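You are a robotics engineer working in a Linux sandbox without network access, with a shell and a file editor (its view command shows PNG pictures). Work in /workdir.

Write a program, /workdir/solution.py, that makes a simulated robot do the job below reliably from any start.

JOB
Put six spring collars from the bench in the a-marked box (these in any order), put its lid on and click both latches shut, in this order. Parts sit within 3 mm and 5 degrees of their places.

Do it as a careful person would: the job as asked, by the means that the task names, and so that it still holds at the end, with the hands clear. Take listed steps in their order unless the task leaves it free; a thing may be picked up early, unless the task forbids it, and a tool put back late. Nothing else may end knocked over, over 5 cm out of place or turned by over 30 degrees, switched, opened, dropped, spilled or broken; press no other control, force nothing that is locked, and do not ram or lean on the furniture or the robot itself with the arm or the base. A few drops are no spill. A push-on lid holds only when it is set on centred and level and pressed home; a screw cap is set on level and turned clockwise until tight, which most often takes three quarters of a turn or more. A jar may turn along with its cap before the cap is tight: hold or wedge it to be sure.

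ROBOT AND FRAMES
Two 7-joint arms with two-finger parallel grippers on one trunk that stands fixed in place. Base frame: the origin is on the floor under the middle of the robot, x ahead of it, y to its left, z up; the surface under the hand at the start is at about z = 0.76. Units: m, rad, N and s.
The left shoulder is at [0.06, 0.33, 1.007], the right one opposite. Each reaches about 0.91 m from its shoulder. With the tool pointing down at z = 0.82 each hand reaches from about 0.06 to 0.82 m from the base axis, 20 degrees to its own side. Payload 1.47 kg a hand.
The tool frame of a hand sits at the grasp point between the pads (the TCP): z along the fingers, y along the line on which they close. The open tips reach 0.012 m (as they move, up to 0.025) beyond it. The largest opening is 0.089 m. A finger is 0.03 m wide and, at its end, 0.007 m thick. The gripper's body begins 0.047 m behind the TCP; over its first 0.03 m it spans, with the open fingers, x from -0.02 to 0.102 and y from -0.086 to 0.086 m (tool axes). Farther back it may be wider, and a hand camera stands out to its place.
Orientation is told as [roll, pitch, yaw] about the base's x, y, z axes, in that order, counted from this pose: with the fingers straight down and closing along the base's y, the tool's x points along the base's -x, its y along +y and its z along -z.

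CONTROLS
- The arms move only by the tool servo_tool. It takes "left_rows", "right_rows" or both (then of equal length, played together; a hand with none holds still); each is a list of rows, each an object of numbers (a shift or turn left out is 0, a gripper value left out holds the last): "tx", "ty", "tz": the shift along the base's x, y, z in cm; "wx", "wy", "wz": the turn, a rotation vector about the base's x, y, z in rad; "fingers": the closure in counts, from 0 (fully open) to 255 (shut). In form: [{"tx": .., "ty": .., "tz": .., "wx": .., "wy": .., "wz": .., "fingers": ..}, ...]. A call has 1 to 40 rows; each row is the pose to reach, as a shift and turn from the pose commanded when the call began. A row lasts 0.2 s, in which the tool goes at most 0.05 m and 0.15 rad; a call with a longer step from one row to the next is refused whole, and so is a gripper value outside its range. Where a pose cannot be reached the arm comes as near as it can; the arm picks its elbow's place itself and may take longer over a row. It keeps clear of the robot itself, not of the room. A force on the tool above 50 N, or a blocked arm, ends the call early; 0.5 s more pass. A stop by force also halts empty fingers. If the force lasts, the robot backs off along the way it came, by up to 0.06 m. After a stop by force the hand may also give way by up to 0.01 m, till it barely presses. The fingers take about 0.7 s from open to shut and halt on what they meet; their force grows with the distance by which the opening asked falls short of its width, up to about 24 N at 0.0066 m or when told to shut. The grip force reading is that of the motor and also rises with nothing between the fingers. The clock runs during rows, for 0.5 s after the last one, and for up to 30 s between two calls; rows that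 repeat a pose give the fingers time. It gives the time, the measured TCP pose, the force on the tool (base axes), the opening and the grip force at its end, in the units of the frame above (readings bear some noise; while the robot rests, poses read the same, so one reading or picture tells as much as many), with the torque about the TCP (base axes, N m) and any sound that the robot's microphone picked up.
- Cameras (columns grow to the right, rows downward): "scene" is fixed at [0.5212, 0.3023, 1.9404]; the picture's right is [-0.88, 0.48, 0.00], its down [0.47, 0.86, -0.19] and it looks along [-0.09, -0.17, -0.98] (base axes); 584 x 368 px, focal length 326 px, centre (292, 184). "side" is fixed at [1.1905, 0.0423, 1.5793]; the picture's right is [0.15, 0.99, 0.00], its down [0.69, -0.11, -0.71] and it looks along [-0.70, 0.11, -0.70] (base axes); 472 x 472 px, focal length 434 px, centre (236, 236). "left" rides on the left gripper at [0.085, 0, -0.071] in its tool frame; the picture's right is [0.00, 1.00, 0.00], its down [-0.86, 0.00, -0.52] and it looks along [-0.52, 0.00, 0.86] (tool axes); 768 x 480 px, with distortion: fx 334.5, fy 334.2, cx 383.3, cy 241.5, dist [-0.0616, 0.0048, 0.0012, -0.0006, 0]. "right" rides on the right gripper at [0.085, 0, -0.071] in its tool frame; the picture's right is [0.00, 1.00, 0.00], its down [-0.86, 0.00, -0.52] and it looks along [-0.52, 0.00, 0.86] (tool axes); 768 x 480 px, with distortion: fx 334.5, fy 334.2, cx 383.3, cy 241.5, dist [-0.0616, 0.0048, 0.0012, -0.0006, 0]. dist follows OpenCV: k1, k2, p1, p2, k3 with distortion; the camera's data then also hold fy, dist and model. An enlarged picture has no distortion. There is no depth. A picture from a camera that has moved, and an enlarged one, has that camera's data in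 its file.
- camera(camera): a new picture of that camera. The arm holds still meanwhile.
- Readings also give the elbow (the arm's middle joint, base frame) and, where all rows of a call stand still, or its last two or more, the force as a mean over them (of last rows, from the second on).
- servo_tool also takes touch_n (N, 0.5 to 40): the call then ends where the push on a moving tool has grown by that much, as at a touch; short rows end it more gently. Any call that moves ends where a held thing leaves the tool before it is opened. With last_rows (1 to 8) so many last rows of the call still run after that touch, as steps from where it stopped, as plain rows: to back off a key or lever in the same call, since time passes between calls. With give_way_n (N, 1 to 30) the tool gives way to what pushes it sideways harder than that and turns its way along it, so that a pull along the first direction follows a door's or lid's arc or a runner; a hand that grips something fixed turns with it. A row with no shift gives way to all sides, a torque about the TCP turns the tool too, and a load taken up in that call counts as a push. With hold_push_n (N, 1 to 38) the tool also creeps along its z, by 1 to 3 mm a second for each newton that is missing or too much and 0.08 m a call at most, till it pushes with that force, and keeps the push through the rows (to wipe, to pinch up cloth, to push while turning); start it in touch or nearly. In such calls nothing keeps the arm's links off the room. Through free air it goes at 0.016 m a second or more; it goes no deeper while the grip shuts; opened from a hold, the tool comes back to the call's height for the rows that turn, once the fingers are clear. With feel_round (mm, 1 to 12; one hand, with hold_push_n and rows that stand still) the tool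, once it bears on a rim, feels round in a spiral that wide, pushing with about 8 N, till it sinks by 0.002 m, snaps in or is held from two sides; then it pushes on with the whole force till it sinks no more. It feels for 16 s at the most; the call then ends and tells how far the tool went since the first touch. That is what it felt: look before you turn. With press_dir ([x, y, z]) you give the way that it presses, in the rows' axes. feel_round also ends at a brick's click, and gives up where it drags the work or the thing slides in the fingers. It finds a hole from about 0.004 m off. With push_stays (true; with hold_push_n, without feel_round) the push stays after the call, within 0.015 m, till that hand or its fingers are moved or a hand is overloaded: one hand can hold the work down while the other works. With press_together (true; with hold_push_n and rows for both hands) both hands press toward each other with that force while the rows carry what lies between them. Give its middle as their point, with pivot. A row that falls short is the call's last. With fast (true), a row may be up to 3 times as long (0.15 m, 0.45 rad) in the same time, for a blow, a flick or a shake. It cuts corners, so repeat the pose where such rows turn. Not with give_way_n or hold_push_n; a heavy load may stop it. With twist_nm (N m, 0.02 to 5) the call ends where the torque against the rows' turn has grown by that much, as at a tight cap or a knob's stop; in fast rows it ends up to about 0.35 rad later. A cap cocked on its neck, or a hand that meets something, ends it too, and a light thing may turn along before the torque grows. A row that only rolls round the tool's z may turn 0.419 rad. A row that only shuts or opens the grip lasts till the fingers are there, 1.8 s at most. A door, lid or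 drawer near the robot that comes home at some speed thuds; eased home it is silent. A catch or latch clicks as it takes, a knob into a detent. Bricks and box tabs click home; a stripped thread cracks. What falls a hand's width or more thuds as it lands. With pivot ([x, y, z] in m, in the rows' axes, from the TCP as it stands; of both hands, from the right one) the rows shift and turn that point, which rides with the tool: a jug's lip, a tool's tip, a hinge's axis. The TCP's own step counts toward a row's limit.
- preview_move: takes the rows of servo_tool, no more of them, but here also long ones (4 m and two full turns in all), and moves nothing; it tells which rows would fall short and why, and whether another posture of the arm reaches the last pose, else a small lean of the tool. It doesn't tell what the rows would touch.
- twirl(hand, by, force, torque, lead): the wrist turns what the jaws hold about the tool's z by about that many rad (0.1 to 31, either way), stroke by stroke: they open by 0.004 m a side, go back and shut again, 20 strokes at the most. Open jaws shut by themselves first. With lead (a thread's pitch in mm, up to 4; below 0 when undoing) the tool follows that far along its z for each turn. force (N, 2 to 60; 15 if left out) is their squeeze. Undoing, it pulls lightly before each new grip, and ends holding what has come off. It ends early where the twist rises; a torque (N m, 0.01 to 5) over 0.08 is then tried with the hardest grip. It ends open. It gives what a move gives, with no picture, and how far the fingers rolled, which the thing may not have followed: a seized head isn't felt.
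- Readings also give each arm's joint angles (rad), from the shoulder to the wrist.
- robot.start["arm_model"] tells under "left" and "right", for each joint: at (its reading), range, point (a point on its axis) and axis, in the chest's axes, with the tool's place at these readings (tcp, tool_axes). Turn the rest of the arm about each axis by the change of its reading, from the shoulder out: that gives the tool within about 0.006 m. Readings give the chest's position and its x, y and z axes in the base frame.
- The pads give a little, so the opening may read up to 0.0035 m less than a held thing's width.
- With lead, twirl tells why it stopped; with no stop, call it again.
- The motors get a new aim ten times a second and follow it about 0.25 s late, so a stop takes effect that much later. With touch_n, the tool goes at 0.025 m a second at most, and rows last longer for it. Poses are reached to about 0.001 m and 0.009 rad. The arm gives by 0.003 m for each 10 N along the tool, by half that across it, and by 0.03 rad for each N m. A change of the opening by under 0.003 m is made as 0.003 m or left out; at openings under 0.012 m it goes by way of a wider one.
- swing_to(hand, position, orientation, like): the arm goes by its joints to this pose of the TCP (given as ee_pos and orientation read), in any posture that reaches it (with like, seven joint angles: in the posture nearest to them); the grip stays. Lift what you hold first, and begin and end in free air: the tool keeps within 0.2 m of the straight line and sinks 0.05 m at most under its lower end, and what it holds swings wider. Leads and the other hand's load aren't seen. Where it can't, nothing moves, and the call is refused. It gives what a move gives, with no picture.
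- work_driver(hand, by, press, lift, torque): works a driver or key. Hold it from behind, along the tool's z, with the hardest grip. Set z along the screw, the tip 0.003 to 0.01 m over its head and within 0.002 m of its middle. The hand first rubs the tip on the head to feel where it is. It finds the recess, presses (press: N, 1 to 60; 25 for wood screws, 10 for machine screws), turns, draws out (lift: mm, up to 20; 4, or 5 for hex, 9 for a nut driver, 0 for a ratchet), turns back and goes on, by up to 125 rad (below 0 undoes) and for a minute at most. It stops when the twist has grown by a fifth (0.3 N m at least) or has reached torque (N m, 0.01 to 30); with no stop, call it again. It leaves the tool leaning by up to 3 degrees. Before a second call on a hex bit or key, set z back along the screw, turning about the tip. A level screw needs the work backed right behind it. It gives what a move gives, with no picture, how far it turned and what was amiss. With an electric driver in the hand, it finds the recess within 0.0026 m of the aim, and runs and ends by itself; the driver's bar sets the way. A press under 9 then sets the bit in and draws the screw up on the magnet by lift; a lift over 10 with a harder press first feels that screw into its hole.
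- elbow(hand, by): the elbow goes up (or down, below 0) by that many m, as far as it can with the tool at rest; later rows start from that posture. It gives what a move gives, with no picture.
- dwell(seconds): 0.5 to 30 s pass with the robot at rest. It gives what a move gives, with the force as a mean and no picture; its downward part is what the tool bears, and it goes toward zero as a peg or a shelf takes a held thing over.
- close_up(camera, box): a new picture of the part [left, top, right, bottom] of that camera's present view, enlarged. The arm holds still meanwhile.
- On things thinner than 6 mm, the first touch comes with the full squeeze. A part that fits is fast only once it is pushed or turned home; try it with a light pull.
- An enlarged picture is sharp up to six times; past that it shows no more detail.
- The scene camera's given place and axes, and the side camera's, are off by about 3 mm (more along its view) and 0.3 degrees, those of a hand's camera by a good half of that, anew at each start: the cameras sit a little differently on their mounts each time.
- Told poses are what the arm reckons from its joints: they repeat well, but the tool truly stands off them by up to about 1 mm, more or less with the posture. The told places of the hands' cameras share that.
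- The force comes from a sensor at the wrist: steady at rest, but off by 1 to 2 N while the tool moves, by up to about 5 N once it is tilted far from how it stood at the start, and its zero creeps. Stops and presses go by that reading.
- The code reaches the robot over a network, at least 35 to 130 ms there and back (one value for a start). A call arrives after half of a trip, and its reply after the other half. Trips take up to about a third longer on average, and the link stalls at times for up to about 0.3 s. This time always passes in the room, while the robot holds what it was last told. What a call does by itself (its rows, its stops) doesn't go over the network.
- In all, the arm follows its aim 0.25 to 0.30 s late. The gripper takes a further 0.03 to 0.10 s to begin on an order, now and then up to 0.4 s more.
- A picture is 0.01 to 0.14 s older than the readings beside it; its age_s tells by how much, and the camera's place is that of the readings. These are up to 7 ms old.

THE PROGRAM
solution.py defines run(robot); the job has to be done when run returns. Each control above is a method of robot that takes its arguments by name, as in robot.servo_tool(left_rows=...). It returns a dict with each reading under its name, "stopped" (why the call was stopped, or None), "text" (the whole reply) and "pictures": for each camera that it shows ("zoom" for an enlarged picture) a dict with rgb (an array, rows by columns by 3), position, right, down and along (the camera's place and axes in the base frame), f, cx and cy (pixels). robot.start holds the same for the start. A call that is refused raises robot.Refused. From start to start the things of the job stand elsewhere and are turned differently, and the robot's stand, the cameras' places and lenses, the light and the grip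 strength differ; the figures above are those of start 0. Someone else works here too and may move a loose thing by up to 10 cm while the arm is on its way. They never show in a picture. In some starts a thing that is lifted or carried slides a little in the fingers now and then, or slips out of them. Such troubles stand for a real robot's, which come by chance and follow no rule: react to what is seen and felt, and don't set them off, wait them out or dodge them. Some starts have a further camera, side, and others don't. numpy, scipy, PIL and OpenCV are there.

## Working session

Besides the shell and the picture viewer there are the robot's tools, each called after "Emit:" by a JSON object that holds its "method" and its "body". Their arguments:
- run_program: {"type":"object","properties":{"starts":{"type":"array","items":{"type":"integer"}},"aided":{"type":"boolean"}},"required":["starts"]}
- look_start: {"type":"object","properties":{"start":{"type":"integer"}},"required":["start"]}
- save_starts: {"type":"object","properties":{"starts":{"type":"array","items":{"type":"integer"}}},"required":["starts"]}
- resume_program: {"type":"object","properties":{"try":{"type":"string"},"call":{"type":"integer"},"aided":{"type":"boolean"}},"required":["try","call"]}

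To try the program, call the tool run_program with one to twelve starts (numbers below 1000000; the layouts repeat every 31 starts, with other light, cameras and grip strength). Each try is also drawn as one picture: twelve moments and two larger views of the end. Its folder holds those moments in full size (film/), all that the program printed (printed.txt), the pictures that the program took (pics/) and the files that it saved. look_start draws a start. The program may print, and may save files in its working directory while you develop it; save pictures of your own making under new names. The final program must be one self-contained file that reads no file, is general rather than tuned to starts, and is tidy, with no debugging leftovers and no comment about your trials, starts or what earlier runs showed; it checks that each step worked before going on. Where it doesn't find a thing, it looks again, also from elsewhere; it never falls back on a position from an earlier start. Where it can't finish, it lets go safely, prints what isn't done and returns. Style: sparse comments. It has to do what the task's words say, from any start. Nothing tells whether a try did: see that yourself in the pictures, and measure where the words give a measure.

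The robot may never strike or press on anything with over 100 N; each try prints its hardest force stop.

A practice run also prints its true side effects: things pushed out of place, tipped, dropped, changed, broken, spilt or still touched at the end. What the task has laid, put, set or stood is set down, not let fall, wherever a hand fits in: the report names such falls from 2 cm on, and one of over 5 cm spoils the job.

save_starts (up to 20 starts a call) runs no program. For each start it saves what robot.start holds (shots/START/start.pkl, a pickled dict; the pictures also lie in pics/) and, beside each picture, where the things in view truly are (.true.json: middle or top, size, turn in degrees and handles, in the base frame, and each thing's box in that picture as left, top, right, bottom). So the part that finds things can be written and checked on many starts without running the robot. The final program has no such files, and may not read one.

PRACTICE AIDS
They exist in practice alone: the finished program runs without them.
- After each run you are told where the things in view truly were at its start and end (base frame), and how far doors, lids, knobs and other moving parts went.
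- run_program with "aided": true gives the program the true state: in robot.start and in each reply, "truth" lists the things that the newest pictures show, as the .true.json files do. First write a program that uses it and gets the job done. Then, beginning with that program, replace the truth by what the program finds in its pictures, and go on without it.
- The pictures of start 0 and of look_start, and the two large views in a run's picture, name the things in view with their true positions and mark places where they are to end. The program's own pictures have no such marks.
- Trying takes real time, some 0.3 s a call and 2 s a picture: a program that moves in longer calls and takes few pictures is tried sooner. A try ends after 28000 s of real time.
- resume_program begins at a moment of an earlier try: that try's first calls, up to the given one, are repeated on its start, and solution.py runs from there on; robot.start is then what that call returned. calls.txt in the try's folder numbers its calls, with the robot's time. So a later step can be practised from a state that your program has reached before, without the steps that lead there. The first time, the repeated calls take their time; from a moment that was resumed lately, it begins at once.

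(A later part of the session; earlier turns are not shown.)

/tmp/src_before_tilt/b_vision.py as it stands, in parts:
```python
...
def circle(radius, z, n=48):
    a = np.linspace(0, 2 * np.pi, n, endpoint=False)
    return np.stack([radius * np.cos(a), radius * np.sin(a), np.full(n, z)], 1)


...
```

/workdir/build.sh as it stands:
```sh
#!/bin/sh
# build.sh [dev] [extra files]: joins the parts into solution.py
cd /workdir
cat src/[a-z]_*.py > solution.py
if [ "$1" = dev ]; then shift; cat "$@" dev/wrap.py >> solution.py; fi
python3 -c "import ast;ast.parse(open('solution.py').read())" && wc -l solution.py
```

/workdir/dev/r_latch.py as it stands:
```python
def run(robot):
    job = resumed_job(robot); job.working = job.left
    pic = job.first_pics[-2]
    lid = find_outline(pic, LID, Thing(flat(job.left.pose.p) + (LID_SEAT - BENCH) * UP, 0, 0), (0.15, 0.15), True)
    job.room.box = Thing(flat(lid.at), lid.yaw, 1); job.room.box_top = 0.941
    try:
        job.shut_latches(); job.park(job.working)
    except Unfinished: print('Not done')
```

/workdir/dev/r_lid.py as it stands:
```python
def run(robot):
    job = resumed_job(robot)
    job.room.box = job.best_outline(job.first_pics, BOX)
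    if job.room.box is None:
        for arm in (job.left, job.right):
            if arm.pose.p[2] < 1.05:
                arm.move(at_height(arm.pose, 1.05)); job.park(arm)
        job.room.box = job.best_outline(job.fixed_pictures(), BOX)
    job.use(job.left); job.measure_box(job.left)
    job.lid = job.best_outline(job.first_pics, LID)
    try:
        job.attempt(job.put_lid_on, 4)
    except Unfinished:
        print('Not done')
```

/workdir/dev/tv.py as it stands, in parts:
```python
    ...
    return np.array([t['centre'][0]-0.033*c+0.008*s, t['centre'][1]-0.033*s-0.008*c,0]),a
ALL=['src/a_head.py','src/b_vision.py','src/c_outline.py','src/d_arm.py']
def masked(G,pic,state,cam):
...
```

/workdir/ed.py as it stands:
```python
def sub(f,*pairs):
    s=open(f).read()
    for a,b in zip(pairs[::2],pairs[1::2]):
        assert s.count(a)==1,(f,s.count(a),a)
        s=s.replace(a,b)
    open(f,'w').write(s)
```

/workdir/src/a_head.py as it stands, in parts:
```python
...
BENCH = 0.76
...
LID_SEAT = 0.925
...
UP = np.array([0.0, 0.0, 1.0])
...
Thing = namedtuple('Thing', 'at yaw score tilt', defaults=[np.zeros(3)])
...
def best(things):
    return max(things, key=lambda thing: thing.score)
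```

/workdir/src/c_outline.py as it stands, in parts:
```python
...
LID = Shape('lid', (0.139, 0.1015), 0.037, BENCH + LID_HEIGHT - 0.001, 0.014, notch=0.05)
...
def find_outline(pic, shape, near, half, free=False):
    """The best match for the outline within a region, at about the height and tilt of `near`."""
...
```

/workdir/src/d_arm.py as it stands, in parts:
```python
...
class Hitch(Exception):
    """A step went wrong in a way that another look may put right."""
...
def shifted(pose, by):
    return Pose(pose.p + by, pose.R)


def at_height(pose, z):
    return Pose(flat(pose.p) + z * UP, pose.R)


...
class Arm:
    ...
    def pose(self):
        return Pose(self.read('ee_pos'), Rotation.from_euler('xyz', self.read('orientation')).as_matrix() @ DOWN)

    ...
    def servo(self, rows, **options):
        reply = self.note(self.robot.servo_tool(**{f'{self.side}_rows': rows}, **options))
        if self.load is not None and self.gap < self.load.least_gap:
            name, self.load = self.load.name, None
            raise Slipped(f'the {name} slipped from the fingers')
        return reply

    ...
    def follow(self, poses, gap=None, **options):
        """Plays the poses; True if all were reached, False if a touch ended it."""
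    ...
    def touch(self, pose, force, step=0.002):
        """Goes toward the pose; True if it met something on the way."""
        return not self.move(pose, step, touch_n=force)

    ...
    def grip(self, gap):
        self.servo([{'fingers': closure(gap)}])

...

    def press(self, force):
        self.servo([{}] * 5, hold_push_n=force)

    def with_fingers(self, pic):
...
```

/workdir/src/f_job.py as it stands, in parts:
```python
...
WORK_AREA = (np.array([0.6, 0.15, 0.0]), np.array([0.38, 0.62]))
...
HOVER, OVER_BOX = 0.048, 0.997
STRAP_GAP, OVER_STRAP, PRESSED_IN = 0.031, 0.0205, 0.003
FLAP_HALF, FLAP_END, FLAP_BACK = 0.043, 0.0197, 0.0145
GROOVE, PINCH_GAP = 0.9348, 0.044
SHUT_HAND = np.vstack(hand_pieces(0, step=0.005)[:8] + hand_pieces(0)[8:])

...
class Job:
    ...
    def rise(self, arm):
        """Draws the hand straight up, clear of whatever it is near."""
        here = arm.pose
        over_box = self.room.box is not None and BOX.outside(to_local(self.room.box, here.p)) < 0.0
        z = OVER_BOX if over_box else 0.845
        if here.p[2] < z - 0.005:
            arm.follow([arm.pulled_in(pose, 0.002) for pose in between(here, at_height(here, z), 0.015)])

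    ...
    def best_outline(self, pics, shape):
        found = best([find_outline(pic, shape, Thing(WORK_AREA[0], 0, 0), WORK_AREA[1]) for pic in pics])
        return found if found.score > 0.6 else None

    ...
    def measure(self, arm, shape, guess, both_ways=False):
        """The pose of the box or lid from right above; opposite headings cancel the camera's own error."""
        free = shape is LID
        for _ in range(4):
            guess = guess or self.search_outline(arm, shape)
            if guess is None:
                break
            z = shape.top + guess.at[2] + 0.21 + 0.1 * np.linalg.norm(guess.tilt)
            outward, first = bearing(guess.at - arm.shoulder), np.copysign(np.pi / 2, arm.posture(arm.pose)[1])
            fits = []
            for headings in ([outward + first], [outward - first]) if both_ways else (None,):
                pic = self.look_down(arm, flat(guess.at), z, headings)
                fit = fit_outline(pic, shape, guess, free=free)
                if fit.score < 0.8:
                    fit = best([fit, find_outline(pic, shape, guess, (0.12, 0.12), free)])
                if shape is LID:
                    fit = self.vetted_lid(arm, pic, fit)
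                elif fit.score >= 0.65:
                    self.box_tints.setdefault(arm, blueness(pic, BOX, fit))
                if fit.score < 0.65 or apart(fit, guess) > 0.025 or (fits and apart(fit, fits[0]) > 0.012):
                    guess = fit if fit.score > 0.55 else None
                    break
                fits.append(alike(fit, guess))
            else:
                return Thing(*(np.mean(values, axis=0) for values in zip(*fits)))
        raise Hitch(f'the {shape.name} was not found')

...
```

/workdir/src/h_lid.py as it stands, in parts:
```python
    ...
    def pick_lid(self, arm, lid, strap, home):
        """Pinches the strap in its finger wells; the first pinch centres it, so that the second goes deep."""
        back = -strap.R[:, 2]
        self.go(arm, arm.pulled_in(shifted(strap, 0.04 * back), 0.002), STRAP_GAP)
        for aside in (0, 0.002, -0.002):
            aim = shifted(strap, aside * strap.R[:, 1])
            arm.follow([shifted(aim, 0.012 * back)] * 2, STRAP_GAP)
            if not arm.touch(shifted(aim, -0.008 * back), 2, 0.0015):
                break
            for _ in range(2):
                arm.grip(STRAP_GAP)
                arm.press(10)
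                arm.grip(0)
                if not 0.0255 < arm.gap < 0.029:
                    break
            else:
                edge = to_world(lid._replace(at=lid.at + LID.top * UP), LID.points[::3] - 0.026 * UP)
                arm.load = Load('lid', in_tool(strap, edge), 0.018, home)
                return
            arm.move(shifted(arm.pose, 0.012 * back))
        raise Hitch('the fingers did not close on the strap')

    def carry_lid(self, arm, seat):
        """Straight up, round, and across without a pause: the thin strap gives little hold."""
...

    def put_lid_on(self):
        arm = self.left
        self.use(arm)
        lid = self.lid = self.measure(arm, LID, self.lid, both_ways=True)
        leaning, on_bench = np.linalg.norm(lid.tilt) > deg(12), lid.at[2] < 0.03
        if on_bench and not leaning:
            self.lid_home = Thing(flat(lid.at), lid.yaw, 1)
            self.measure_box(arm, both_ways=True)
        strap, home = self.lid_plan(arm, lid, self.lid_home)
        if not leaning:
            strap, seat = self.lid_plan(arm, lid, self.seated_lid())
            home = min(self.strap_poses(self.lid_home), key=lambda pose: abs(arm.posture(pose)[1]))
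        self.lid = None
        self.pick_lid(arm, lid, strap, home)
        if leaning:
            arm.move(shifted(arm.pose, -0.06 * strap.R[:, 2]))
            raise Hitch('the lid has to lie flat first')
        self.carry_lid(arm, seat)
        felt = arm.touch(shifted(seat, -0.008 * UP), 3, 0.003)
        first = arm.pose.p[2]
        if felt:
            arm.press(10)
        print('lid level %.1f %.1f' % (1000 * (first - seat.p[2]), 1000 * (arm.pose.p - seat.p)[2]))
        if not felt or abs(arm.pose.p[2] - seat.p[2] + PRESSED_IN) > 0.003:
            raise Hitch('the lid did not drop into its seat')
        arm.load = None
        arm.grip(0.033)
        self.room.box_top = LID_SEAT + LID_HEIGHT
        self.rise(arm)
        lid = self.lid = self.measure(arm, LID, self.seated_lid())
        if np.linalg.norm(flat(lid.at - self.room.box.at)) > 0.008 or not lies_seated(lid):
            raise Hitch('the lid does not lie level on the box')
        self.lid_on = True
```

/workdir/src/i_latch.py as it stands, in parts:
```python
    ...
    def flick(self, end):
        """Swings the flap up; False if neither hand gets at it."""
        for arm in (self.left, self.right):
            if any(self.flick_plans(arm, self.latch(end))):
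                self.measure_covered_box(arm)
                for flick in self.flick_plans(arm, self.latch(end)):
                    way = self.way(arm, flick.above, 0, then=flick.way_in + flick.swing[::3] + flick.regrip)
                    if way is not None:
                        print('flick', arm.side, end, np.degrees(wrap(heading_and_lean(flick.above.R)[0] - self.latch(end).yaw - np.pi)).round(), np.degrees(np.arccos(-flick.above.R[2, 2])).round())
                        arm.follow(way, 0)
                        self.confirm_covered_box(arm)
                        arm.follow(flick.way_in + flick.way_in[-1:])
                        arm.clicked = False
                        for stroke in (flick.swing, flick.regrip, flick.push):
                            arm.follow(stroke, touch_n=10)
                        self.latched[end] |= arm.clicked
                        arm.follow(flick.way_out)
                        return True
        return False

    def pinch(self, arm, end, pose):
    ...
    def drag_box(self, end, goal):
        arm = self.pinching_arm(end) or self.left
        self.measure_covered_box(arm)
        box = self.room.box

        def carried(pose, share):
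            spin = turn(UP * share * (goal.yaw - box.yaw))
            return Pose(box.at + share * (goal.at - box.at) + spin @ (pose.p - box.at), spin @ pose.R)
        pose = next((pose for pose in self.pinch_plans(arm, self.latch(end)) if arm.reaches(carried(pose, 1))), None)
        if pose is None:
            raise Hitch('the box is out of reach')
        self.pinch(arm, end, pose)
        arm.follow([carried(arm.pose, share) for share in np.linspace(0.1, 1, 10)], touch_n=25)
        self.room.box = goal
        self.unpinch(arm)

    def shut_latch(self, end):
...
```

```bash
cd /workdir && python - <<'E'
from ed import sub
sub('src/d_arm.py', """    def press(self, force):
        self.servo([{}] * 5, hold_push_n=force)
""", """    def press(self, force, rub=0.0):
        rounds = [{'tx': float(100 * x), 'ty': float(100 * y)} for x, y, _ in circle(rub, 0, 12)] if rub else []
        self.servo(rounds + [{}] * 5, hold_push_n=force)
""")
sub('src/f_job.py', """        found = best([find_outline(pic, shape, Thing(WORK_AREA[0], 0, 0), WORK_AREA[1]) for pic in pics])
""", """        near = Thing(WORK_AREA[0] + (LID_SEAT - BENCH) * UP * self.lid_on, 0, 0)
        found = best([find_outline(pic, shape, near, WORK_AREA[1]) for pic in pics])
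""", """        free = shape is LID
""", """        free = shape is LID and not self.lid_on
""", "STRAP_GAP, OVER_STRAP, PRESSED_IN = 0.031, 0.0205, 0.003\n", "STRAP_GAP, OVER_STRAP, PRESSED_IN = 0.031, 0.0205, 0.003\n",
"GROOVE, PINCH_GAP = 0.9348, 0.044\n", "GROOVE, PINCH_GAP, SHUT_LATCH = 0.9348, 0.044, 0.0283\n")
sub('src/h_lid.py', """        self.carry_lid(arm, seat)
        felt = arm.touch(shifted(seat, -0.008 * UP), 3, 0.003)
        first = arm.pose.p[2]
        if felt:
            arm.press(10)
        print('lid level %.1f %.1f' % (1000 * (first - seat.p[2]), 1000 * (arm.pose.p - seat.p)[2]))
        if not felt or abs(arm.pose.p[2] - seat.p[2] + PRESSED_IN) > 0.003:
            raise Hitch('the lid did not drop into its seat')
""", """        along_strap = (arm.pose.p - strap.p) @ strap.R[:, 0]
        seat = shifted(seat, along_strap * seat.R[:, 0])
        self.carry_lid(arm, seat)
        self.seat_lid(arm, seat)
""", """    def put_lid_on(self):
""", """    def seat_lid(self, arm, seat):
        \"\"\"Presses the lid down; if it stays perched, rubs it round till it drops in.\"\"\"
        if arm.touch(shifted(seat, -0.008 * UP), 3, 0.003) and arm.pose.p[2] < seat.p[2] + 0.012:
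            print('lid level first %.1f' % (1000 * (arm.pose.p - seat.p)[2]))
            for rub in (0, 0.003, 0.0045):
                arm.press(10, rub)
                print('lid level %.1f' % (1000 * (arm.pose.p - seat.p)[2]))
                if abs(arm.pose.p[2] - seat.p[2] + PRESSED_IN) < 0.003:
                    return
        raise Hitch('the lid did not drop into its seat')

    def put_lid_on(self):
""")
sub('src/i_latch.py', """                        self.latched[end] |= arm.clicked
                        arm.follow(flick.way_out)
""", """                        arm.follow(flick.way_out)
                        self.latched[end] |= arm.clicked
""", """        arm.press(10)
        arm.grip(0)
        self.latched[end] |= arm.clicked
        print('pinch', arm.side, 'gap', arm.gap, 'climb', round(1000 * (arm.pose.p[2] - pose.p[2]), 1), arm.clicked)

    def unpinch(self, arm):
        arm.grip(max(arm.gap, 0.026) + 0.008)
        self.rise(arm)
""", """        for force in (10, 15, 20):
            if force > 10:
                arm.grip(arm.gap + 0.008)
            arm.press(force)
            arm.grip(0)
            print('pinch', arm.side, 'gap', arm.gap, 'climb', round(1000 * (arm.pose.p[2] - pose.p[2]), 1), arm.clicked)
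            if arm.clicked or arm.gap < SHUT_LATCH:
                break

    def unpinch(self, arm, end):
        arm.grip(max(arm.gap, 0.026) + 0.008)
        self.rise(arm)
        self.latched[end] |= arm.clicked
""", """        self.room.box = goal
        self.unpinch(arm)
""", """        self.room.box = goal
        self.unpinch(arm, end)
""", """        self.pinch(arm, end, pose)
        self.unpinch(arm)
""", """        self.pinch(arm, end, pose)
        self.unpinch(arm, end)
""")
E
cat > dev/r_nocorr.py <<'E'
_seat=Job.seat_lid
def _s(self, arm, seat):
    off = shifted(seat, -0.0045*seat.R[:,0]*np.sign(seat.R[1,0]))
    arm.follow([at_height(off, arm.pose.p[2])]*2)
    return _seat(self, arm, off)
Job.seat_lid=_s
E
sed -i 's/job.room.box = Thing(flat(lid.at), lid.yaw, 1); job.room.box_top = 0.941/job.room.box = Thing(flat(lid.at), lid.yaw, 1); job.room.box_top = 0.941; job.lid_on = True/' dev/r_latch.py
./build.sh dev dev/resume.py dev/r_lid.py dev/r_nocorr.py; sed -n 150,160p runs/039_start45/log.txt | cut -c1-140
```

```text
1490 solution.py
132 236.9 go<come_over_box<pack l 22 [0.5925, 0.3001, 0.9966] F [0.4, -0.4, -1.1] gap 0.0099 q -0.4 0.2 0.6 1.7 -0.4 1.2 -1.5 ez 1.28   
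      truth ('C', 0.571, 0.274, 0.976, -98.0, 2)
133 236.9 picture<come_over_box<pack left
134 237.8 pack l 1 [0.5936, 0.3001, 0.9925] F [0.3, -0.2, -1.3] gap 0.0099 q -0.4 0.2 0.6 1.7 -0.4 1.2 -1.5 ez 1.28   
      truth ('C', 0.572, 0.274, 0.972, -98.0, 2)
135 246.0 set_down<pack l 36 [0.5927, 0.3003, 0.8366] F [0.2, -0.2, -0.8] gap 0.0099 q -0.3 0.4 0.5 2.0 -0.5 0.9 -1.3 ez 1.26 TOUCH  
      truth ('C', 0.572, 0.274, 0.816, -98.0, 1)
136 247.0 grip<release_collar<pack l 1 [0.5927, 0.3004, 0.8367] F [0.3, 0.0, -0.4] gap 0.0221 q -0.3 0.4 0.5 2.0 -0.5 0.9 -1.3 ez 1.26   
137 248.2 release_collar<pack l 3 [0.592, 0.3006, 0.8669] F [0.5, -0.5, -0.6] gap 0.0221 q -0.4 0.4 0.5 1.9 -0.5 0.9 -1.3 ez 1.27   
138 250.6 rise<release_collar<pack l 9 [0.5923, 0.3004, 0.9973] F [0.2, -0.1, -0.4] gap 0.0221 q -0.4 0.2 0.6 1.7 -0.3 1.2 -1.5 ez 1.28   
140 254.3 go<look_down<measure<put_lid_on l 15 [0.616, 0.5868, 0.8795] F [-0.6, 0.2, 1.7] gap 0.0221 q -0.9 0.7 0.4 1.4 0.3 1.2 -1.9 ez 1.20
```

Emit:
{"method": "resume_program", "body": {"try": "039_start45", "call": 138, "aided": true}}

```text
start 45: the program ran to its end; ended at 315 s after 43 calls; force stops 0; side effects: none; picture: runs/040_start45/film.png
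truly, at the start (base frame, m): spring collar middle [0.618, -0.085, 0.771], turned 5.0 degrees; A-marked box top [0.576, 0.231, 0.763], turned -99.0 degrees; spring collar middle [0.751, -0.025, 0.771], turned -97.0 degrees; spring collar middle [0.718, -0.238, 0.771], turned -14.0 degrees; spring collar middle [0.496, -0.23, 0.771], turned 7.0 degrees; spring collar middle [0.45, -0.005, 0.771], turned 2.0 degrees; spring collar middle [0.441, -0.099, 0.771], turned -4.0 degrees; A-marked box middle [0.576, 0.231, 0.848], turned -99.0 degrees; A-marked box lid middle [0.625, 0.555, 0.768], turned 6.0 degrees; A-marked box rear latch middle [0.554, 0.092, 0.911], turned to 165.0 degrees (shut 0.0, open 165.0); grey latch tongue middle [0.552, 0.082, 0.904], turned to 0.0 degrees (shut 0.0, open 20.0); collar grip middle [0.421, -0.111, 0.775], turned to -0.0 degrees (shut 0.0, open 40.0); A-marked box front latch middle [0.599, 0.37, 0.911], turned to 165.0 degrees (shut 0.0, open 165.0); collar grip middle [0.431, -0.02, 0.775], turned to -0.0 degrees (shut 0.0, open 40.0); grey latch tongue middle [0.6, 0.379, 0.904], turned to 0.0 degrees (shut 0.0, open 20.0); collar grip middle [0.478, -0.246, 0.775], turned to -0.0 degrees (shut 0.0, open 40.0)
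truly, at the end (base frame, m): A-marked box top [0.576, 0.23, 0.763], turned -99.0 degrees; spring collar middle [0.572, 0.276, 0.774], turned -95.0 degrees; spring collar middle [0.573, 0.271, 0.795], turned -97.0 degrees; spring collar middle [0.584, 0.179, 0.816], turned 85.0 degrees; spring collar middle [0.572, 0.273, 0.815], turned -98.0 degrees; A-marked box middle [0.576, 0.23, 0.848], turned -99.0 degrees; A-marked box lid middle [0.576, 0.229, 0.933], turned 81.0 degrees; grey strap end middle [0.57, 0.189, 0.937], turned to 0.0 degrees (shut 0.0, open 33.0); A-marked box lid handle middle [0.576, 0.229, 0.937], slid to -0.0 (shut 0.0, open 0.022); grey strap end middle [0.583, 0.269, 0.937], turned to 0.0 degrees (shut 0.0, open 33.0); A-marked box rear latch middle [0.554, 0.091, 0.911], turned to 165.0 degrees (shut 0.0, open 165.0); grey latch tongue middle [0.552, 0.082, 0.904], turned to 0.0 degrees (shut 0.0, open 20.0); A-marked box front latch middle [0.599, 0.369, 0.911], turned to 165.0 degrees (shut 0.0, open 165.0); collar grip middle [0.596, 0.158, 0.819], turned to -0.0 degrees (shut 0.0, open 40.0); grey latch tongue middle [0.601, 0.379, 0.904], turned to 0.0 degrees (shut 0.0, open 20.0); collar grip middle [0.561, 0.295, 0.819], turned to -0.0 degrees (shut 0.0, open 40.0)
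truly, parts that move: A-marked box rear latch turns from 0 (shut) to 165 (open) degrees: 165 at the start, 165 to 165 on the way, 165 at the end; grey latch tongue turns from 0 (shut) to 20 (open) degrees: 0 at the start, 0 to 0 on the way, 0 at the end; collar grip turns from 0 (shut) to 40 (open) degrees: -0 at the start, -0 to -0 on the way, -0 at the end; A-marked box front latch turns from 0 (shut) to 165 (open) degrees: 165 at the start, 165 to 165 on the way, 165 at the end; collar grip turns from 0 (shut) to 40 (open) degrees: -0 at the start, -0 to -0 on the way, -0 at the end; grey latch tongue turns from 0 (shut) to 20 (open) degrees: 0 at the start, 0 to 0 on the way, 0 at the end; collar grip turns from 0 (shut) to 40 (open) degrees: -0 at the start, -0 to -0 on the way, -0 at the end; collar grip turns from 0 (shut) to 40 (open) degrees: -0 at the start, -0 to -0 on the way, -0 at the end
lid level first 7.2
lid level 2.5
lid level -2.6
```

```bash
cd /workdir && ./build.sh dev
```

```text
1457 solution.py
```

Emit:
{"method": "run_program", "body": {"starts": [0,1,5,13,22,23,24,26,27,28,29,50], "aided": true}}

```text
start 0: the program ran to its end; ended at 428 s after 230 calls; force stops 0; side effects: none; picture: runs/041_start0/film.png
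truly, at the start (base frame, m): spring collar middle [0.412, -0.054, 0.771], turned -7.0 degrees; A-marked box top [0.504, 0.268, 0.763], turned -149.0 degrees; spring collar middle [0.557, -0.04, 0.771], turned 0.0 degrees; spring collar middle [0.41, 0.04, 0.771], turned 0.0 degrees; spring collar middle [0.613, -0.191, 0.771], turned -7.0 degrees; spring collar middle [0.69, 0.028, 0.771], turned -92.0 degrees; spring collar middle [0.441, -0.172, 0.771], turned -12.0 degrees; A-marked box middle [0.504, 0.268, 0.848], turned -149.0 degrees; A-marked box lid middle [0.511, 0.579, 0.768], turned -166.0 degrees; A-marked box rear latch middle [0.384, 0.195, 0.911], turned to 165.0 degrees (shut 0.0, open 165.0); grey latch tongue middle [0.376, 0.19, 0.904], turned to 0.0 degrees (shut 0.0, open 20.0); collar grip middle [0.391, -0.066, 0.775], turned to -0.0 degrees (shut 0.0, open 40.0); collar grip middle [0.39, 0.026, 0.775], turned to -0.0 degrees (shut 0.0, open 40.0); A-marked box front latch middle [0.625, 0.34, 0.911], turned to 165.0 degrees (shut 0.0, open 165.0); collar grip middle [0.419, -0.181, 0.775], turned to -0.0 degrees (shut 0.0, open 40.0); grey latch tongue middle [0.633, 0.345, 0.904], turned to 0.0 degrees (shut 0.0, open 20.0)
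truly, at the end (base frame, m): spring collar middle [0.474, 0.234, 0.774], turned 34.0 degrees; spring collar middle [0.537, 0.301, 0.774], turned -148.0 degrees; spring collar middle [0.474, 0.236, 0.795], turned 33.0 degrees; spring collar middle [0.537, 0.3, 0.795], turned -145.0 degrees; spring collar middle [0.476, 0.235, 0.816], turned 29.0 degrees; spring collar middle [0.538, 0.303, 0.815], turned -147.0 degrees; A-marked box middle [0.507, 0.268, 0.848], turned -149.0 degrees; A-marked box lid middle [0.507, 0.267, 0.933], turned -149.0 degrees; grey strap end middle [0.473, 0.246, 0.937], turned to 0.0 degrees (shut 0.0, open 33.0); A-marked box lid handle middle [0.507, 0.267, 0.937], slid to -0.0 (shut 0.0, open 0.022); grey strap end middle [0.542, 0.288, 0.937], turned to 0.0 degrees (shut 0.0, open 33.0); grey latch tongue middle [0.394, 0.2, 0.943], turned to -0.0 degrees (shut 0.0, open 20.0); A-marked box rear latch middle [0.388, 0.196, 0.933], turned to -0.0 degrees (shut 0.0, open 165.0); grey latch tongue middle [0.619, 0.336, 0.943], turned to -0.0 degrees (shut 0.0, open 20.0); A-marked box front latch middle [0.626, 0.339, 0.933], turned to -0.0 degrees (shut 0.0, open 165.0)
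truly, parts that move: A-marked box rear latch turns from 0 (shut) to 165 (open) degrees: 165 at the start, -0 to 165 on the way, -0 at the end; grey latch tongue turns from 0 (shut) to 20 (open) degrees: 0 at the start, 0 to 0 on the way, 0 at the end; collar grip turns from 0 (shut) to 40 (open) degrees: -0 at the start, -0 to 0.3 on the way, 0.3 at the end; collar grip turns from 0 (shut) to 40 (open) degrees: -0 at the start, -0 to -0 on the way, -0 at the end; A-marked box front latch turns from 0 (shut) to 165 (open) degrees: 165 at the start, -0 to 165 on the way, -0 at the end; collar grip turns from 0 (shut) to 40 (open) degrees: -0 at the start, -0 to -0 on the way, -0 at the end; grey latch tongue turns from 0 (shut) to 20 (open) degrees: 0 at the start, 0 to 0 on the way, 0 at the end; collar grip turns from 0 (shut) to 40 (open) degrees: -0 at the start, -0 to -0 on the way, -0 at the end
lid level first -0.5
lid level -1.9
flick left 1 30.0 60.0
pinch left gap 0.0272 climb 2.7 True
flick left 0 55.0 60.0
pinch left gap 0.03 climb 3.1 False
pinch left gap 0.0272 climb 2.9 True
Done.

start 1: the program ran to its end; ended at 397 s after 217 calls; force stops 0; side effects: none; picture: runs/041_start1/film.png
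truly, at the start (base frame, m): spring collar middle [0.671, -0.371, 0.771], turned -9.0 degrees; A-marked box top [0.594, 0.086, 0.763], turned -30.0 degrees; spring collar middle [0.469, -0.267, 0.771], turned -8.0 degrees; spring collar middle [0.618, -0.26, 0.771], turned -1.0 degrees; spring collar middle [0.753, -0.169, 0.771], turned -87.0 degrees; spring collar middle [0.451, -0.158, 0.771], turned 6.0 degrees; spring collar middle [0.489, -0.397, 0.771], turned -24.0 degrees; A-marked box middle [0.594, 0.086, 0.848], turned -30.0 degrees; A-marked box lid middle [0.573, 0.411, 0.768], turned 4.0 degrees; A-marked box front latch middle [0.473, 0.156, 0.911], turned to 165.0 degrees (shut 0.0, open 165.0); grey latch tongue middle [0.464, 0.161, 0.904], turned to 0.0 degrees (shut 0.0, open 20.0); collar grip middle [0.433, -0.173, 0.775], turned to -0.0 degrees (shut 0.0, open 40.0); collar grip middle [0.448, -0.278, 0.775], turned to -0.0 degrees (shut 0.0, open 40.0); collar grip middle [0.466, -0.402, 0.775], turned to -0.0 degrees (shut 0.0, open 40.0); collar grip middle [0.598, -0.273, 0.775], turned to -0.0 degrees (shut 0.0, open 40.0); collar grip middle [0.65, -0.382, 0.775], turned to -0.0 degrees (shut 0.0, open 40.0)
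truly, at the end (base frame, m): spring collar middle [0.634, 0.074, 0.774], turned 153.0 degrees; A-marked box top [0.59, 0.088, 0.763], turned -28.0 degrees; spring collar middle [0.558, 0.096, 0.774], turned -27.0 degrees; spring collar middle [0.639, 0.077, 0.795], turned 150.0 degrees; spring collar middle [0.562, 0.095, 0.795], turned -30.0 degrees; spring collar middle [0.638, 0.075, 0.815], turned 153.0 degrees; spring collar middle [0.562, 0.095, 0.815], turned -26.0 degrees; A-marked box middle [0.59, 0.088, 0.848], turned -28.0 degrees; A-marked box lid middle [0.59, 0.088, 0.933], turned -28.0 degrees; red gym shorts middle [0.502, 0.666, 0.79], its own corners (two of the hem, then the upper outer ends) [[0.458, 0.553, 0.785], [0.431, 0.668, 0.761], [0.578, 0.702, 0.762], [0.478, 0.532, 0.767]], the middle of its top edge [0.625, 0.631, 0.776], 19% lying open
truly, parts that move: A-marked box front latch turns from 0 (shut) to 165 (open) degrees: 165 at the start, -0 to 165 on the way, -0 at the end; grey latch tongue turns from 0 (shut) to 20 (open) degrees: 0 at the start, 0 to 0.8 on the way, -0 at the end; collar grip turns from 0 (shut) to 40 (open) degrees: -0 at the start, -0 to -0 on the way, -0 at the end; collar grip turns from 0 (shut) to 40 (open) degrees: -0 at the start, -0 to -0 on the way, -0 at the end; collar grip turns from 0 (shut) to 40 (open) degrees: -0 at the start, -0 to -0 on the way, -0 at the end; collar grip turns from 0 (shut) to 40 (open) degrees: -0 at the start, -0 to -0 on the way, -0 at the end; collar grip turns from 0 (shut) to 40 (open) degrees: -0 at the start, -0 to -0 on the way, -0 at the end; grey latch tongue turns from 0 (shut) to 20 (open) degrees: 0 at the start, 0 to 0 on the way, 0 at the end
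lid level first -1.4
lid level -1.9
flick left 0 -55.0 60.0
pinch left gap 0.0266 climb 2.0 True
flick right 1 -55.0 60.0
pinch right gap 0.0259 climb 4.0 True
Done.

start 5: the program ran to its end; ended at 482 s after 277 calls; force stops 0; side effects: none; picture: runs/041_start5/film.png
truly, at the start (base frame, m): spring collar middle [0.858, -0.044, 0.771], turned -69.0 degrees; A-marked box top [0.7, 0.24, 0.763], turned 109.0 degrees; spring collar middle [0.545, -0.227, 0.771], turned 14.0 degrees; spring collar middle [0.761, -0.227, 0.771], turned -15.0 degrees; spring collar middle [0.558, -0.106, 0.771], turned -13.0 degrees; spring collar middle [0.572, -0.004, 0.771], turned 4.0 degrees; spring collar middle [0.715, -0.111, 0.771], turned -4.0 degrees; A-marked box middle [0.7, 0.24, 0.848], turned 109.0 degrees; A-marked box lid middle [0.657, 0.565, 0.768], turned 4.0 degrees; A-marked box rear latch middle [0.655, 0.373, 0.911], turned to 165.0 degrees (shut 0.0, open 165.0); collar grip middle [0.536, -0.115, 0.775], turned to -0.0 degrees (shut 0.0, open 40.0); grey latch tongue middle [0.652, 0.382, 0.904], turned to 0.0 degrees (shut 0.0, open 20.0); collar grip middle [0.53, -0.245, 0.775], turned to -0.0 degrees (shut 0.0, open 40.0); collar grip middle [0.554, -0.02, 0.775], turned to -0.0 degrees (shut 0.0, open 40.0); A-marked box front latch middle [0.745, 0.107, 0.911], turned to 165.0 degrees (shut 0.0, open 165.0); grey latch tongue middle [0.748, 0.097, 0.904], turned to 0.0 degrees (shut 0.0, open 20.0)
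truly, at the end (base frame, m): spring collar middle [0.725, 0.205, 0.774], turned 112.0 degrees; A-marked box top [0.702, 0.24, 0.763], turned 109.0 degrees; spring collar middle [0.679, 0.278, 0.774], turned -71.0 degrees; spring collar middle [0.723, 0.207, 0.795], turned 109.0 degrees; spring collar middle [0.679, 0.277, 0.795], turned -70.0 degrees; spring collar middle [0.725, 0.204, 0.815], turned 110.0 degrees; spring collar middle [0.678, 0.278, 0.816], turned -68.0 degrees; A-marked box middle [0.702, 0.24, 0.848], turned 109.0 degrees; A-marked box lid middle [0.703, 0.24, 0.933], turned -71.0 degrees
truly, parts that move: A-marked box rear latch turns from 0 (shut) to 165 (open) degrees: 165 at the start, -0 to 165 on the way, -0 at the end; collar grip turns from 0 (shut) to 40 (open) degrees: -0 at the start, -0 to -0 on the way, -0 at the end; grey latch tongue turns from 0 (shut) to 20 (open) degrees: 0 at the start, 0 to 0 on the way, 0 at the end; collar grip turns from 0 (shut) to 40 (open) degrees: -0 at the start, -0 to 0.5 on the way, 0.5 at the end; collar grip turns from 0 (shut) to 40 (open) degrees: -0 at the start, -0 to -0 on the way, -0 at the end; A-marked box front latch turns from 0 (shut) to 165 (open) degrees: 165 at the start, -0 to 165 on the way, -0 at the end; grey latch tongue turns from 0 (shut) to 20 (open) degrees: 0 at the start, 0 to 0 on the way, 0 at the end; grey strap end turns from 0 (shut) to 33 (open) degrees: -0 at the start, -0 to -0 on the way, -0 at the end
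lid level first -1.7
lid level -2.3
flick left 0 0.0 60.0
pinch left gap 0.0265 climb 3.0 True
flick left 1 -55.0 60.0
pinch left gap 0.0273 climb 2.6 True
Done.

start 13: the program ran to its end; ended at 452 s after 265 calls; force stops 0; side effects: none; picture: runs/041_start13/film.png
truly, at the start (base frame, m): spring collar middle [0.504, -0.368, 0.771], turned 4.0 degrees; A-marked box top [0.595, 0.048, 0.763], turned -87.0 degrees; spring collar middle [0.781, -0.395, 0.771], turned 1.0 degrees; spring collar middle [0.653, -0.269, 0.771], turned -3.0 degrees; spring collar middle [0.823, -0.15, 0.771], turned -62.0 degrees; spring collar middle [0.49, -0.256, 0.771], turned -6.0 degrees; spring collar middle [0.532, -0.159, 0.771], turned 0.0 degrees; A-marked box middle [0.595, 0.048, 0.848], turned -87.0 degrees; A-marked box lid middle [0.592, 0.36, 0.768], turned 2.0 degrees; A-marked box front latch middle [0.587, 0.188, 0.911], turned to 165.0 degrees (shut 0.0, open 165.0); grey latch tongue middle [0.587, 0.198, 0.904], turned to 0.0 degrees (shut 0.0, open 20.0); A-marked box rear latch middle [0.603, -0.093, 0.911], turned to 165.0 degrees (shut 0.0, open 165.0); grey latch tongue middle [0.603, -0.102, 0.904], turned to 0.0 degrees (shut 0.0, open 20.0); collar grip middle [0.469, -0.268, 0.775], turned to -0.0 degrees (shut 0.0, open 40.0); collar grip middle [0.512, -0.173, 0.775], turned to -0.0 degrees (shut 0.0, open 40.0)
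truly, at the end (base frame, m): A-marked box top [0.595, 0.048, 0.763], turned -87.0 degrees; spring collar middle [0.578, 0.091, 0.774], turned -85.0 degrees; spring collar middle [0.605, 0.007, 0.795], turned 98.0 degrees; spring collar middle [0.582, 0.09, 0.795], turned -85.0 degrees; spring collar middle [0.605, 0.008, 0.816], turned 100.0 degrees; spring collar middle [0.578, 0.095, 0.815], turned -84.0 degrees; A-marked box middle [0.595, 0.048, 0.848], turned -87.0 degrees; A-marked box lid middle [0.596, 0.048, 0.933], turned -87.0 degrees
truly, parts that move: A-marked box front latch turns from 0 (shut) to 165 (open) degrees: 165 at the start, -0 to 165 on the way, -0 at the end; grey latch tongue turns from 0 (shut) to 20 (open) degrees: 0 at the start, 0 to 0 on the way, 0 at the end; A-marked box rear latch turns from 0 (shut) to 165 (open) degrees: 165 at the start, -0 to 165 on the way, -0 at the end; grey latch tongue turns from 0 (shut) to 20 (open) degrees: 0 at the start, 0 to 0 on the way, 0 at the end; collar grip turns from 0 (shut) to 40 (open) degrees: -0 at the start, -0 to -0 on the way, -0 at the end; collar grip turns from 0 (shut) to 40 (open) degrees: -0 at the start, -0 to -0 on the way, -0 at the end; collar grip turns from 0 (shut) to 40 (open) degrees: -0 at the start, -0 to -0 on the way, -0 at the end; A-marked box lid handle slides from 0 (shut) to 22 (open) mm: -0 at the start, -0 to 8.8 on the way, -0 at the end
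the fingers came down on something; trying again
lid level first -2.5
lid level -2.8
flick left 0 0.0 60.0
pinch left gap 0.0269 climb 1.5 True
flick left 1 -55.0 60.0
pinch left gap 0.0259 climb 3.1 True
Done.

start 22: the program ran to its end; ended at 386 s after 214 calls; force stops 0; side effects: none; picture: runs/041_start22/film.png
truly, at the start (base frame, m): spring collar middle [0.667, -0.123, 0.771], turned -94.0 degrees; A-marked box top [0.437, 0.163, 0.763], turned -65.0 degrees; spring collar middle [0.348, -0.292, 0.771], turned 11.0 degrees; spring collar middle [0.354, -0.174, 0.771], turned -9.0 degrees; spring collar middle [0.362, -0.065, 0.771], turned -3.0 degrees; spring collar middle [0.507, -0.083, 0.771], turned -2.0 degrees; spring collar middle [0.613, -0.288, 0.771], turned -22.0 degrees; A-marked box middle [0.437, 0.163, 0.848], turned -65.0 degrees; A-marked box lid middle [0.436, 0.496, 0.768], turned 6.0 degrees; A-marked box front latch middle [0.378, 0.29, 0.911], turned to 165.0 degrees (shut 0.0, open 165.0); grey latch tongue middle [0.373, 0.299, 0.904], turned to 0.0 degrees (shut 0.0, open 20.0); A-marked box rear latch middle [0.496, 0.036, 0.911], turned to 165.0 degrees (shut 0.0, open 165.0); grey latch tongue middle [0.501, 0.027, 0.904], turned to 0.0 degrees (shut 0.0, open 20.0); collar grip middle [0.332, -0.31, 0.775], turned to -0.0 degrees (shut 0.0, open 40.0); collar grip middle [0.59, -0.294, 0.775], turned to -0.0 degrees (shut 0.0, open 40.0); collar grip middle [0.332, -0.185, 0.775], turned to -0.0 degrees (shut 0.0, open 40.0)
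truly, at the end (base frame, m): spring collar middle [0.465, 0.132, 0.774], turned 119.0 degrees; spring collar middle [0.412, 0.197, 0.774], turned -64.0 degrees; spring collar middle [0.467, 0.128, 0.795], turned 119.0 degrees; spring collar middle [0.414, 0.195, 0.795], turned -66.0 degrees; spring collar middle [0.465, 0.132, 0.815], turned 118.0 degrees; spring collar middle [0.409, 0.199, 0.815], turned -66.0 degrees; A-marked box middle [0.437, 0.163, 0.848], turned -65.0 degrees; A-marked box lid middle [0.437, 0.163, 0.933], turned -65.0 degrees; A-marked box front latch middle [0.379, 0.289, 0.933], turned to -0.0 degrees (shut 0.0, open 165.0); grey latch tongue middle [0.382, 0.282, 0.943], turned to -0.0 degrees (shut 0.0, open 20.0); red gym shorts middle [0.402, 0.766, 0.79], its own corners (two of the hem, then the upper outer ends) [[0.358, 0.654, 0.785], [0.331, 0.768, 0.761], [0.478, 0.802, 0.762], [0.378, 0.632, 0.767]], the middle of its top edge [0.525, 0.732, 0.776], 19% lying open; grey strap end middle [0.421, 0.2, 0.937], turned to 0.0 degrees (shut 0.0, open 33.0)
truly, parts that move: A-marked box front latch turns from 0 (shut) to 165 (open) degrees: 165 at the start, -0 to 165 on the way, -0 at the end; grey latch tongue turns from 0 (shut) to 20 (open) degrees: 0 at the start, 0 to 0 on the way, 0 at the end; A-marked box rear latch turns from 0 (shut) to 165 (open) degrees: 165 at the start, -0 to 165 on the way, -0 at the end; grey latch tongue turns from 0 (shut) to 20 (open) degrees: 0 at the start, 0 to 0 on the way, 0 at the end; collar grip turns from 0 (shut) to 40 (open) degrees: -0 at the start, -0 to -0 on the way, -0 at the end; collar grip turns from 0 (shut) to 40 (open) degrees: -0 at the start, -0 to -0 on the way, -0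 at the end; collar grip turns from 0 (shut) to 40 (open) degrees: -0 at the start, -0 to -0 on the way, -0 at the end; collar grip turns from 0 (shut) to 40 (open) degrees: -0 at the start, -0 to -0 on the way, -0 at the end
lid level first -1.9
lid level -2.9
flick left 0 -30.0 60.0
pinch left gap 0.0272 climb 1.7 True
flick left 1 -45.0 60.0
pinch left gap 0.0272 climb 2.0 True
Done.

start 23: the program ran to its end; ended at 412 s after 239 calls; force stops 0; side effects: none; picture: runs/041_start23/film.png
truly, at the start (base frame, m): spring collar middle [0.526, -0.319, 0.771], turned -2.0 degrees; A-marked box top [0.568, 0.122, 0.763], turned -114.0 degrees; spring collar middle [0.758, -0.204, 0.771], turned -88.0 degrees; spring collar middle [0.446, -0.104, 0.771], turned 1.0 degrees; spring collar middle [0.463, -0.218, 0.771], turned -1.0 degrees; spring collar middle [0.62, -0.187, 0.771], turned -1.0 degrees; spring collar middle [0.726, -0.347, 0.771], turned -3.0 degrees; A-marked box middle [0.568, 0.122, 0.848], turned -114.0 degrees; A-marked box lid middle [0.56, 0.455, 0.768], turned 0.0 degrees; A-marked box rear latch middle [0.511, -0.006, 0.911], turned to 165.0 degrees (shut 0.0, open 165.0); grey latch tongue middle [0.507, -0.015, 0.904], turned to 0.0 degrees (shut 0.0, open 20.0); A-marked box front latch middle [0.625, 0.251, 0.911], turned to 165.0 degrees (shut 0.0, open 165.0); grey latch tongue middle [0.629, 0.26, 0.904], turned to 0.0 degrees (shut 0.0, open 20.0); collar grip middle [0.426, -0.118, 0.775], turned to -0.0 degrees (shut 0.0, open 40.0); collar grip middle [0.443, -0.232, 0.775], turned to -0.0 degrees (shut 0.0, open 40.0); collar grip middle [0.506, -0.332, 0.775], turned to -0.0 degrees (shut 0.0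, open 40.0)
truly, at the end (base frame, m): spring collar middle [0.559, 0.079, 0.774], turned 70.0 degrees; spring collar middle [0.576, 0.164, 0.774], turned -113.0 degrees; spring collar middle [0.563, 0.077, 0.795], turned 70.0 degrees; spring collar middle [0.563, 0.08, 0.815], turned 67.0 degrees; spring collar middle [0.576, 0.166, 0.795], turned -111.0 degrees; spring collar middle [0.579, 0.162, 0.815], turned -107.0 degrees; A-marked box middle [0.568, 0.122, 0.848], turned -114.0 degrees; A-marked box lid middle [0.569, 0.121, 0.933], turned 66.0 degrees; red gym shorts middle [0.502, 0.716, 0.79], its own corners (two of the hem, then the upper outer ends) [[0.458, 0.603, 0.785], [0.431, 0.718, 0.761], [0.578, 0.752, 0.762], [0.478, 0.582, 0.767]], the middle of its top edge [0.625, 0.681, 0.776], 19% lying open
truly, parts that move: A-marked box rear latch turns from 0 (shut) to 165 (open) degrees: 165 at the start, -0 to 165 on the way, -0 at the end; grey latch tongue turns from 0 (shut) to 20 (open) degrees: 0 at the start, 0 to 0 on the way, 0 at the end; A-marked box front latch turns from 0 (shut) to 165 (open) degrees: 165 at the start, -0 to 165 on the way, -0 at the end; grey latch tongue turns from 0 (shut) to 20 (open) degrees: 0 at the start, 0 to 0 on the way, 0 at the end; collar grip turns from 0 (shut) to 40 (open) degrees: -0 at the start, -0 to -0 on the way, -0 at the end; collar grip turns from 0 (shut) to 40 (open) degrees: -0 at the start, -0 to -0 on the way, -0 at the end; collar grip turns from 0 (shut) to 40 (open) degrees: -0 at the start, -0 to -0 on the way, -0 at the end; collar grip turns from 0 (shut) to 40 (open) degrees: -0 at the start, -0 to -0 on the way, -0 at the end
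lid level first -1.3
lid level -2.3
flick left 1 -15.0 60.0
pinch left gap 0.0263 climb 3.1 True
flick left 0 15.0 60.0
pinch left gap 0.0278 climb 2.8 True
Done.

start 24: the program ran to its end; ended at 448 s after 268 calls; force stops 0; side effects: none; picture: runs/041_start24/film.png
truly, at the start (base frame, m): spring collar middle [0.41, -0.01, 0.771], turned 0.0 degrees; A-marked box top [0.547, 0.223, 0.763], turned 75.0 degrees; spring collar middle [0.566, -0.109, 0.771], turned -1.0 degrees; spring collar middle [0.442, -0.241, 0.771], turned 6.0 degrees; spring collar middle [0.413, -0.11, 0.771], turned -18.0 degrees; spring collar middle [0.646, -0.25, 0.771], turned -20.0 degrees; spring collar middle [0.718, -0.075, 0.771], turned -91.0 degrees; A-marked box middle [0.547, 0.223, 0.848], turned 75.0 degrees; A-marked box lid middle [0.51, 0.543, 0.768], turned -13.0 degrees; A-marked box front latch middle [0.51, 0.087, 0.911], turned to 165.0 degrees (shut 0.0, open 165.0); grey latch tongue middle [0.508, 0.078, 0.904], turned to 0.0 degrees (shut 0.0, open 20.0); A-marked box rear latch middle [0.584, 0.359, 0.911], turned to 165.0 degrees (shut 0.0, open 165.0); grey latch tongue middle [0.586, 0.368, 0.904], turned to 0.0 degrees (shut 0.0, open 20.0); collar grip middle [0.39, -0.118, 0.775], turned to -0.0 degrees (shut 0.0, open 40.0); collar grip middle [0.39, -0.024, 0.775], turned to -0.0 degrees (shut 0.0, open 40.0); collar grip middle [0.425, -0.257, 0.775], turned to -0.0 degrees (shut 0.0, open 40.0)
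truly, at the end (base frame, m): spring collar middle [0.542, 0.185, 0.795], turned 74.0 degrees; spring collar middle [0.547, 0.267, 0.795], turned -97.0 degrees; spring collar middle [0.545, 0.178, 0.815], turned 78.0 degrees; spring collar middle [0.55, 0.266, 0.815], turned -106.0 degrees; A-marked box middle [0.547, 0.222, 0.848], turned 75.0 degrees; A-marked box lid middle [0.548, 0.222, 0.933], turned 75.0 degrees; grey latch tongue middle [0.581, 0.349, 0.943], turned to -0.0 degrees (shut 0.0, open 20.0); A-marked box rear latch middle [0.583, 0.356, 0.933], turned to -0.0 degrees (shut 0.0, open 165.0); grey strap end middle [0.559, 0.261, 0.937], turned to 0.0 degrees (shut 0.0, open 33.0)
truly, parts that move: A-marked box front latch turns from 0 (shut) to 165 (open) degrees: 165 at the start, -0 to 165 on the way, -0 at the end; grey latch tongue turns from 0 (shut) to 20 (open) degrees: 0 at the start, 0 to 0 on the way, 0 at the end; A-marked box rear latch turns from 0 (shut) to 165 (open) degrees: 165 at the start, -0 to 165 on the way, -0 at the end; grey latch tongue turns from 0 (shut) to 20 (open) degrees: 0 at the start, 0 to 0 on the way, 0 at the end; collar grip turns from 0 (shut) to 40 (open) degrees: -0 at the start, -0 to -0 on the way, -0 at the end; collar grip turns from 0 (shut) to 40 (open) degrees: -0 at the start, -0 to -0 on the way, -0 at the end; collar grip turns from 0 (shut) to 40 (open) degrees: -0 at the start, -0 to -0 on the way, -0 at the end; grey strap end turns from 0 (shut) to 33 (open) degrees: -0 at the start, -0 to -0 on the way, 0 at the end
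the lid slipped from the fingers; trying again
lid level first -0.6
lid level -2.5
flick left 1 0.0 60.0
pinch left gap 0.0267 climb 2.9 True
flick left 0 15.0 60.0
pinch left gap 0.0267 climb 2.7 True
Done.

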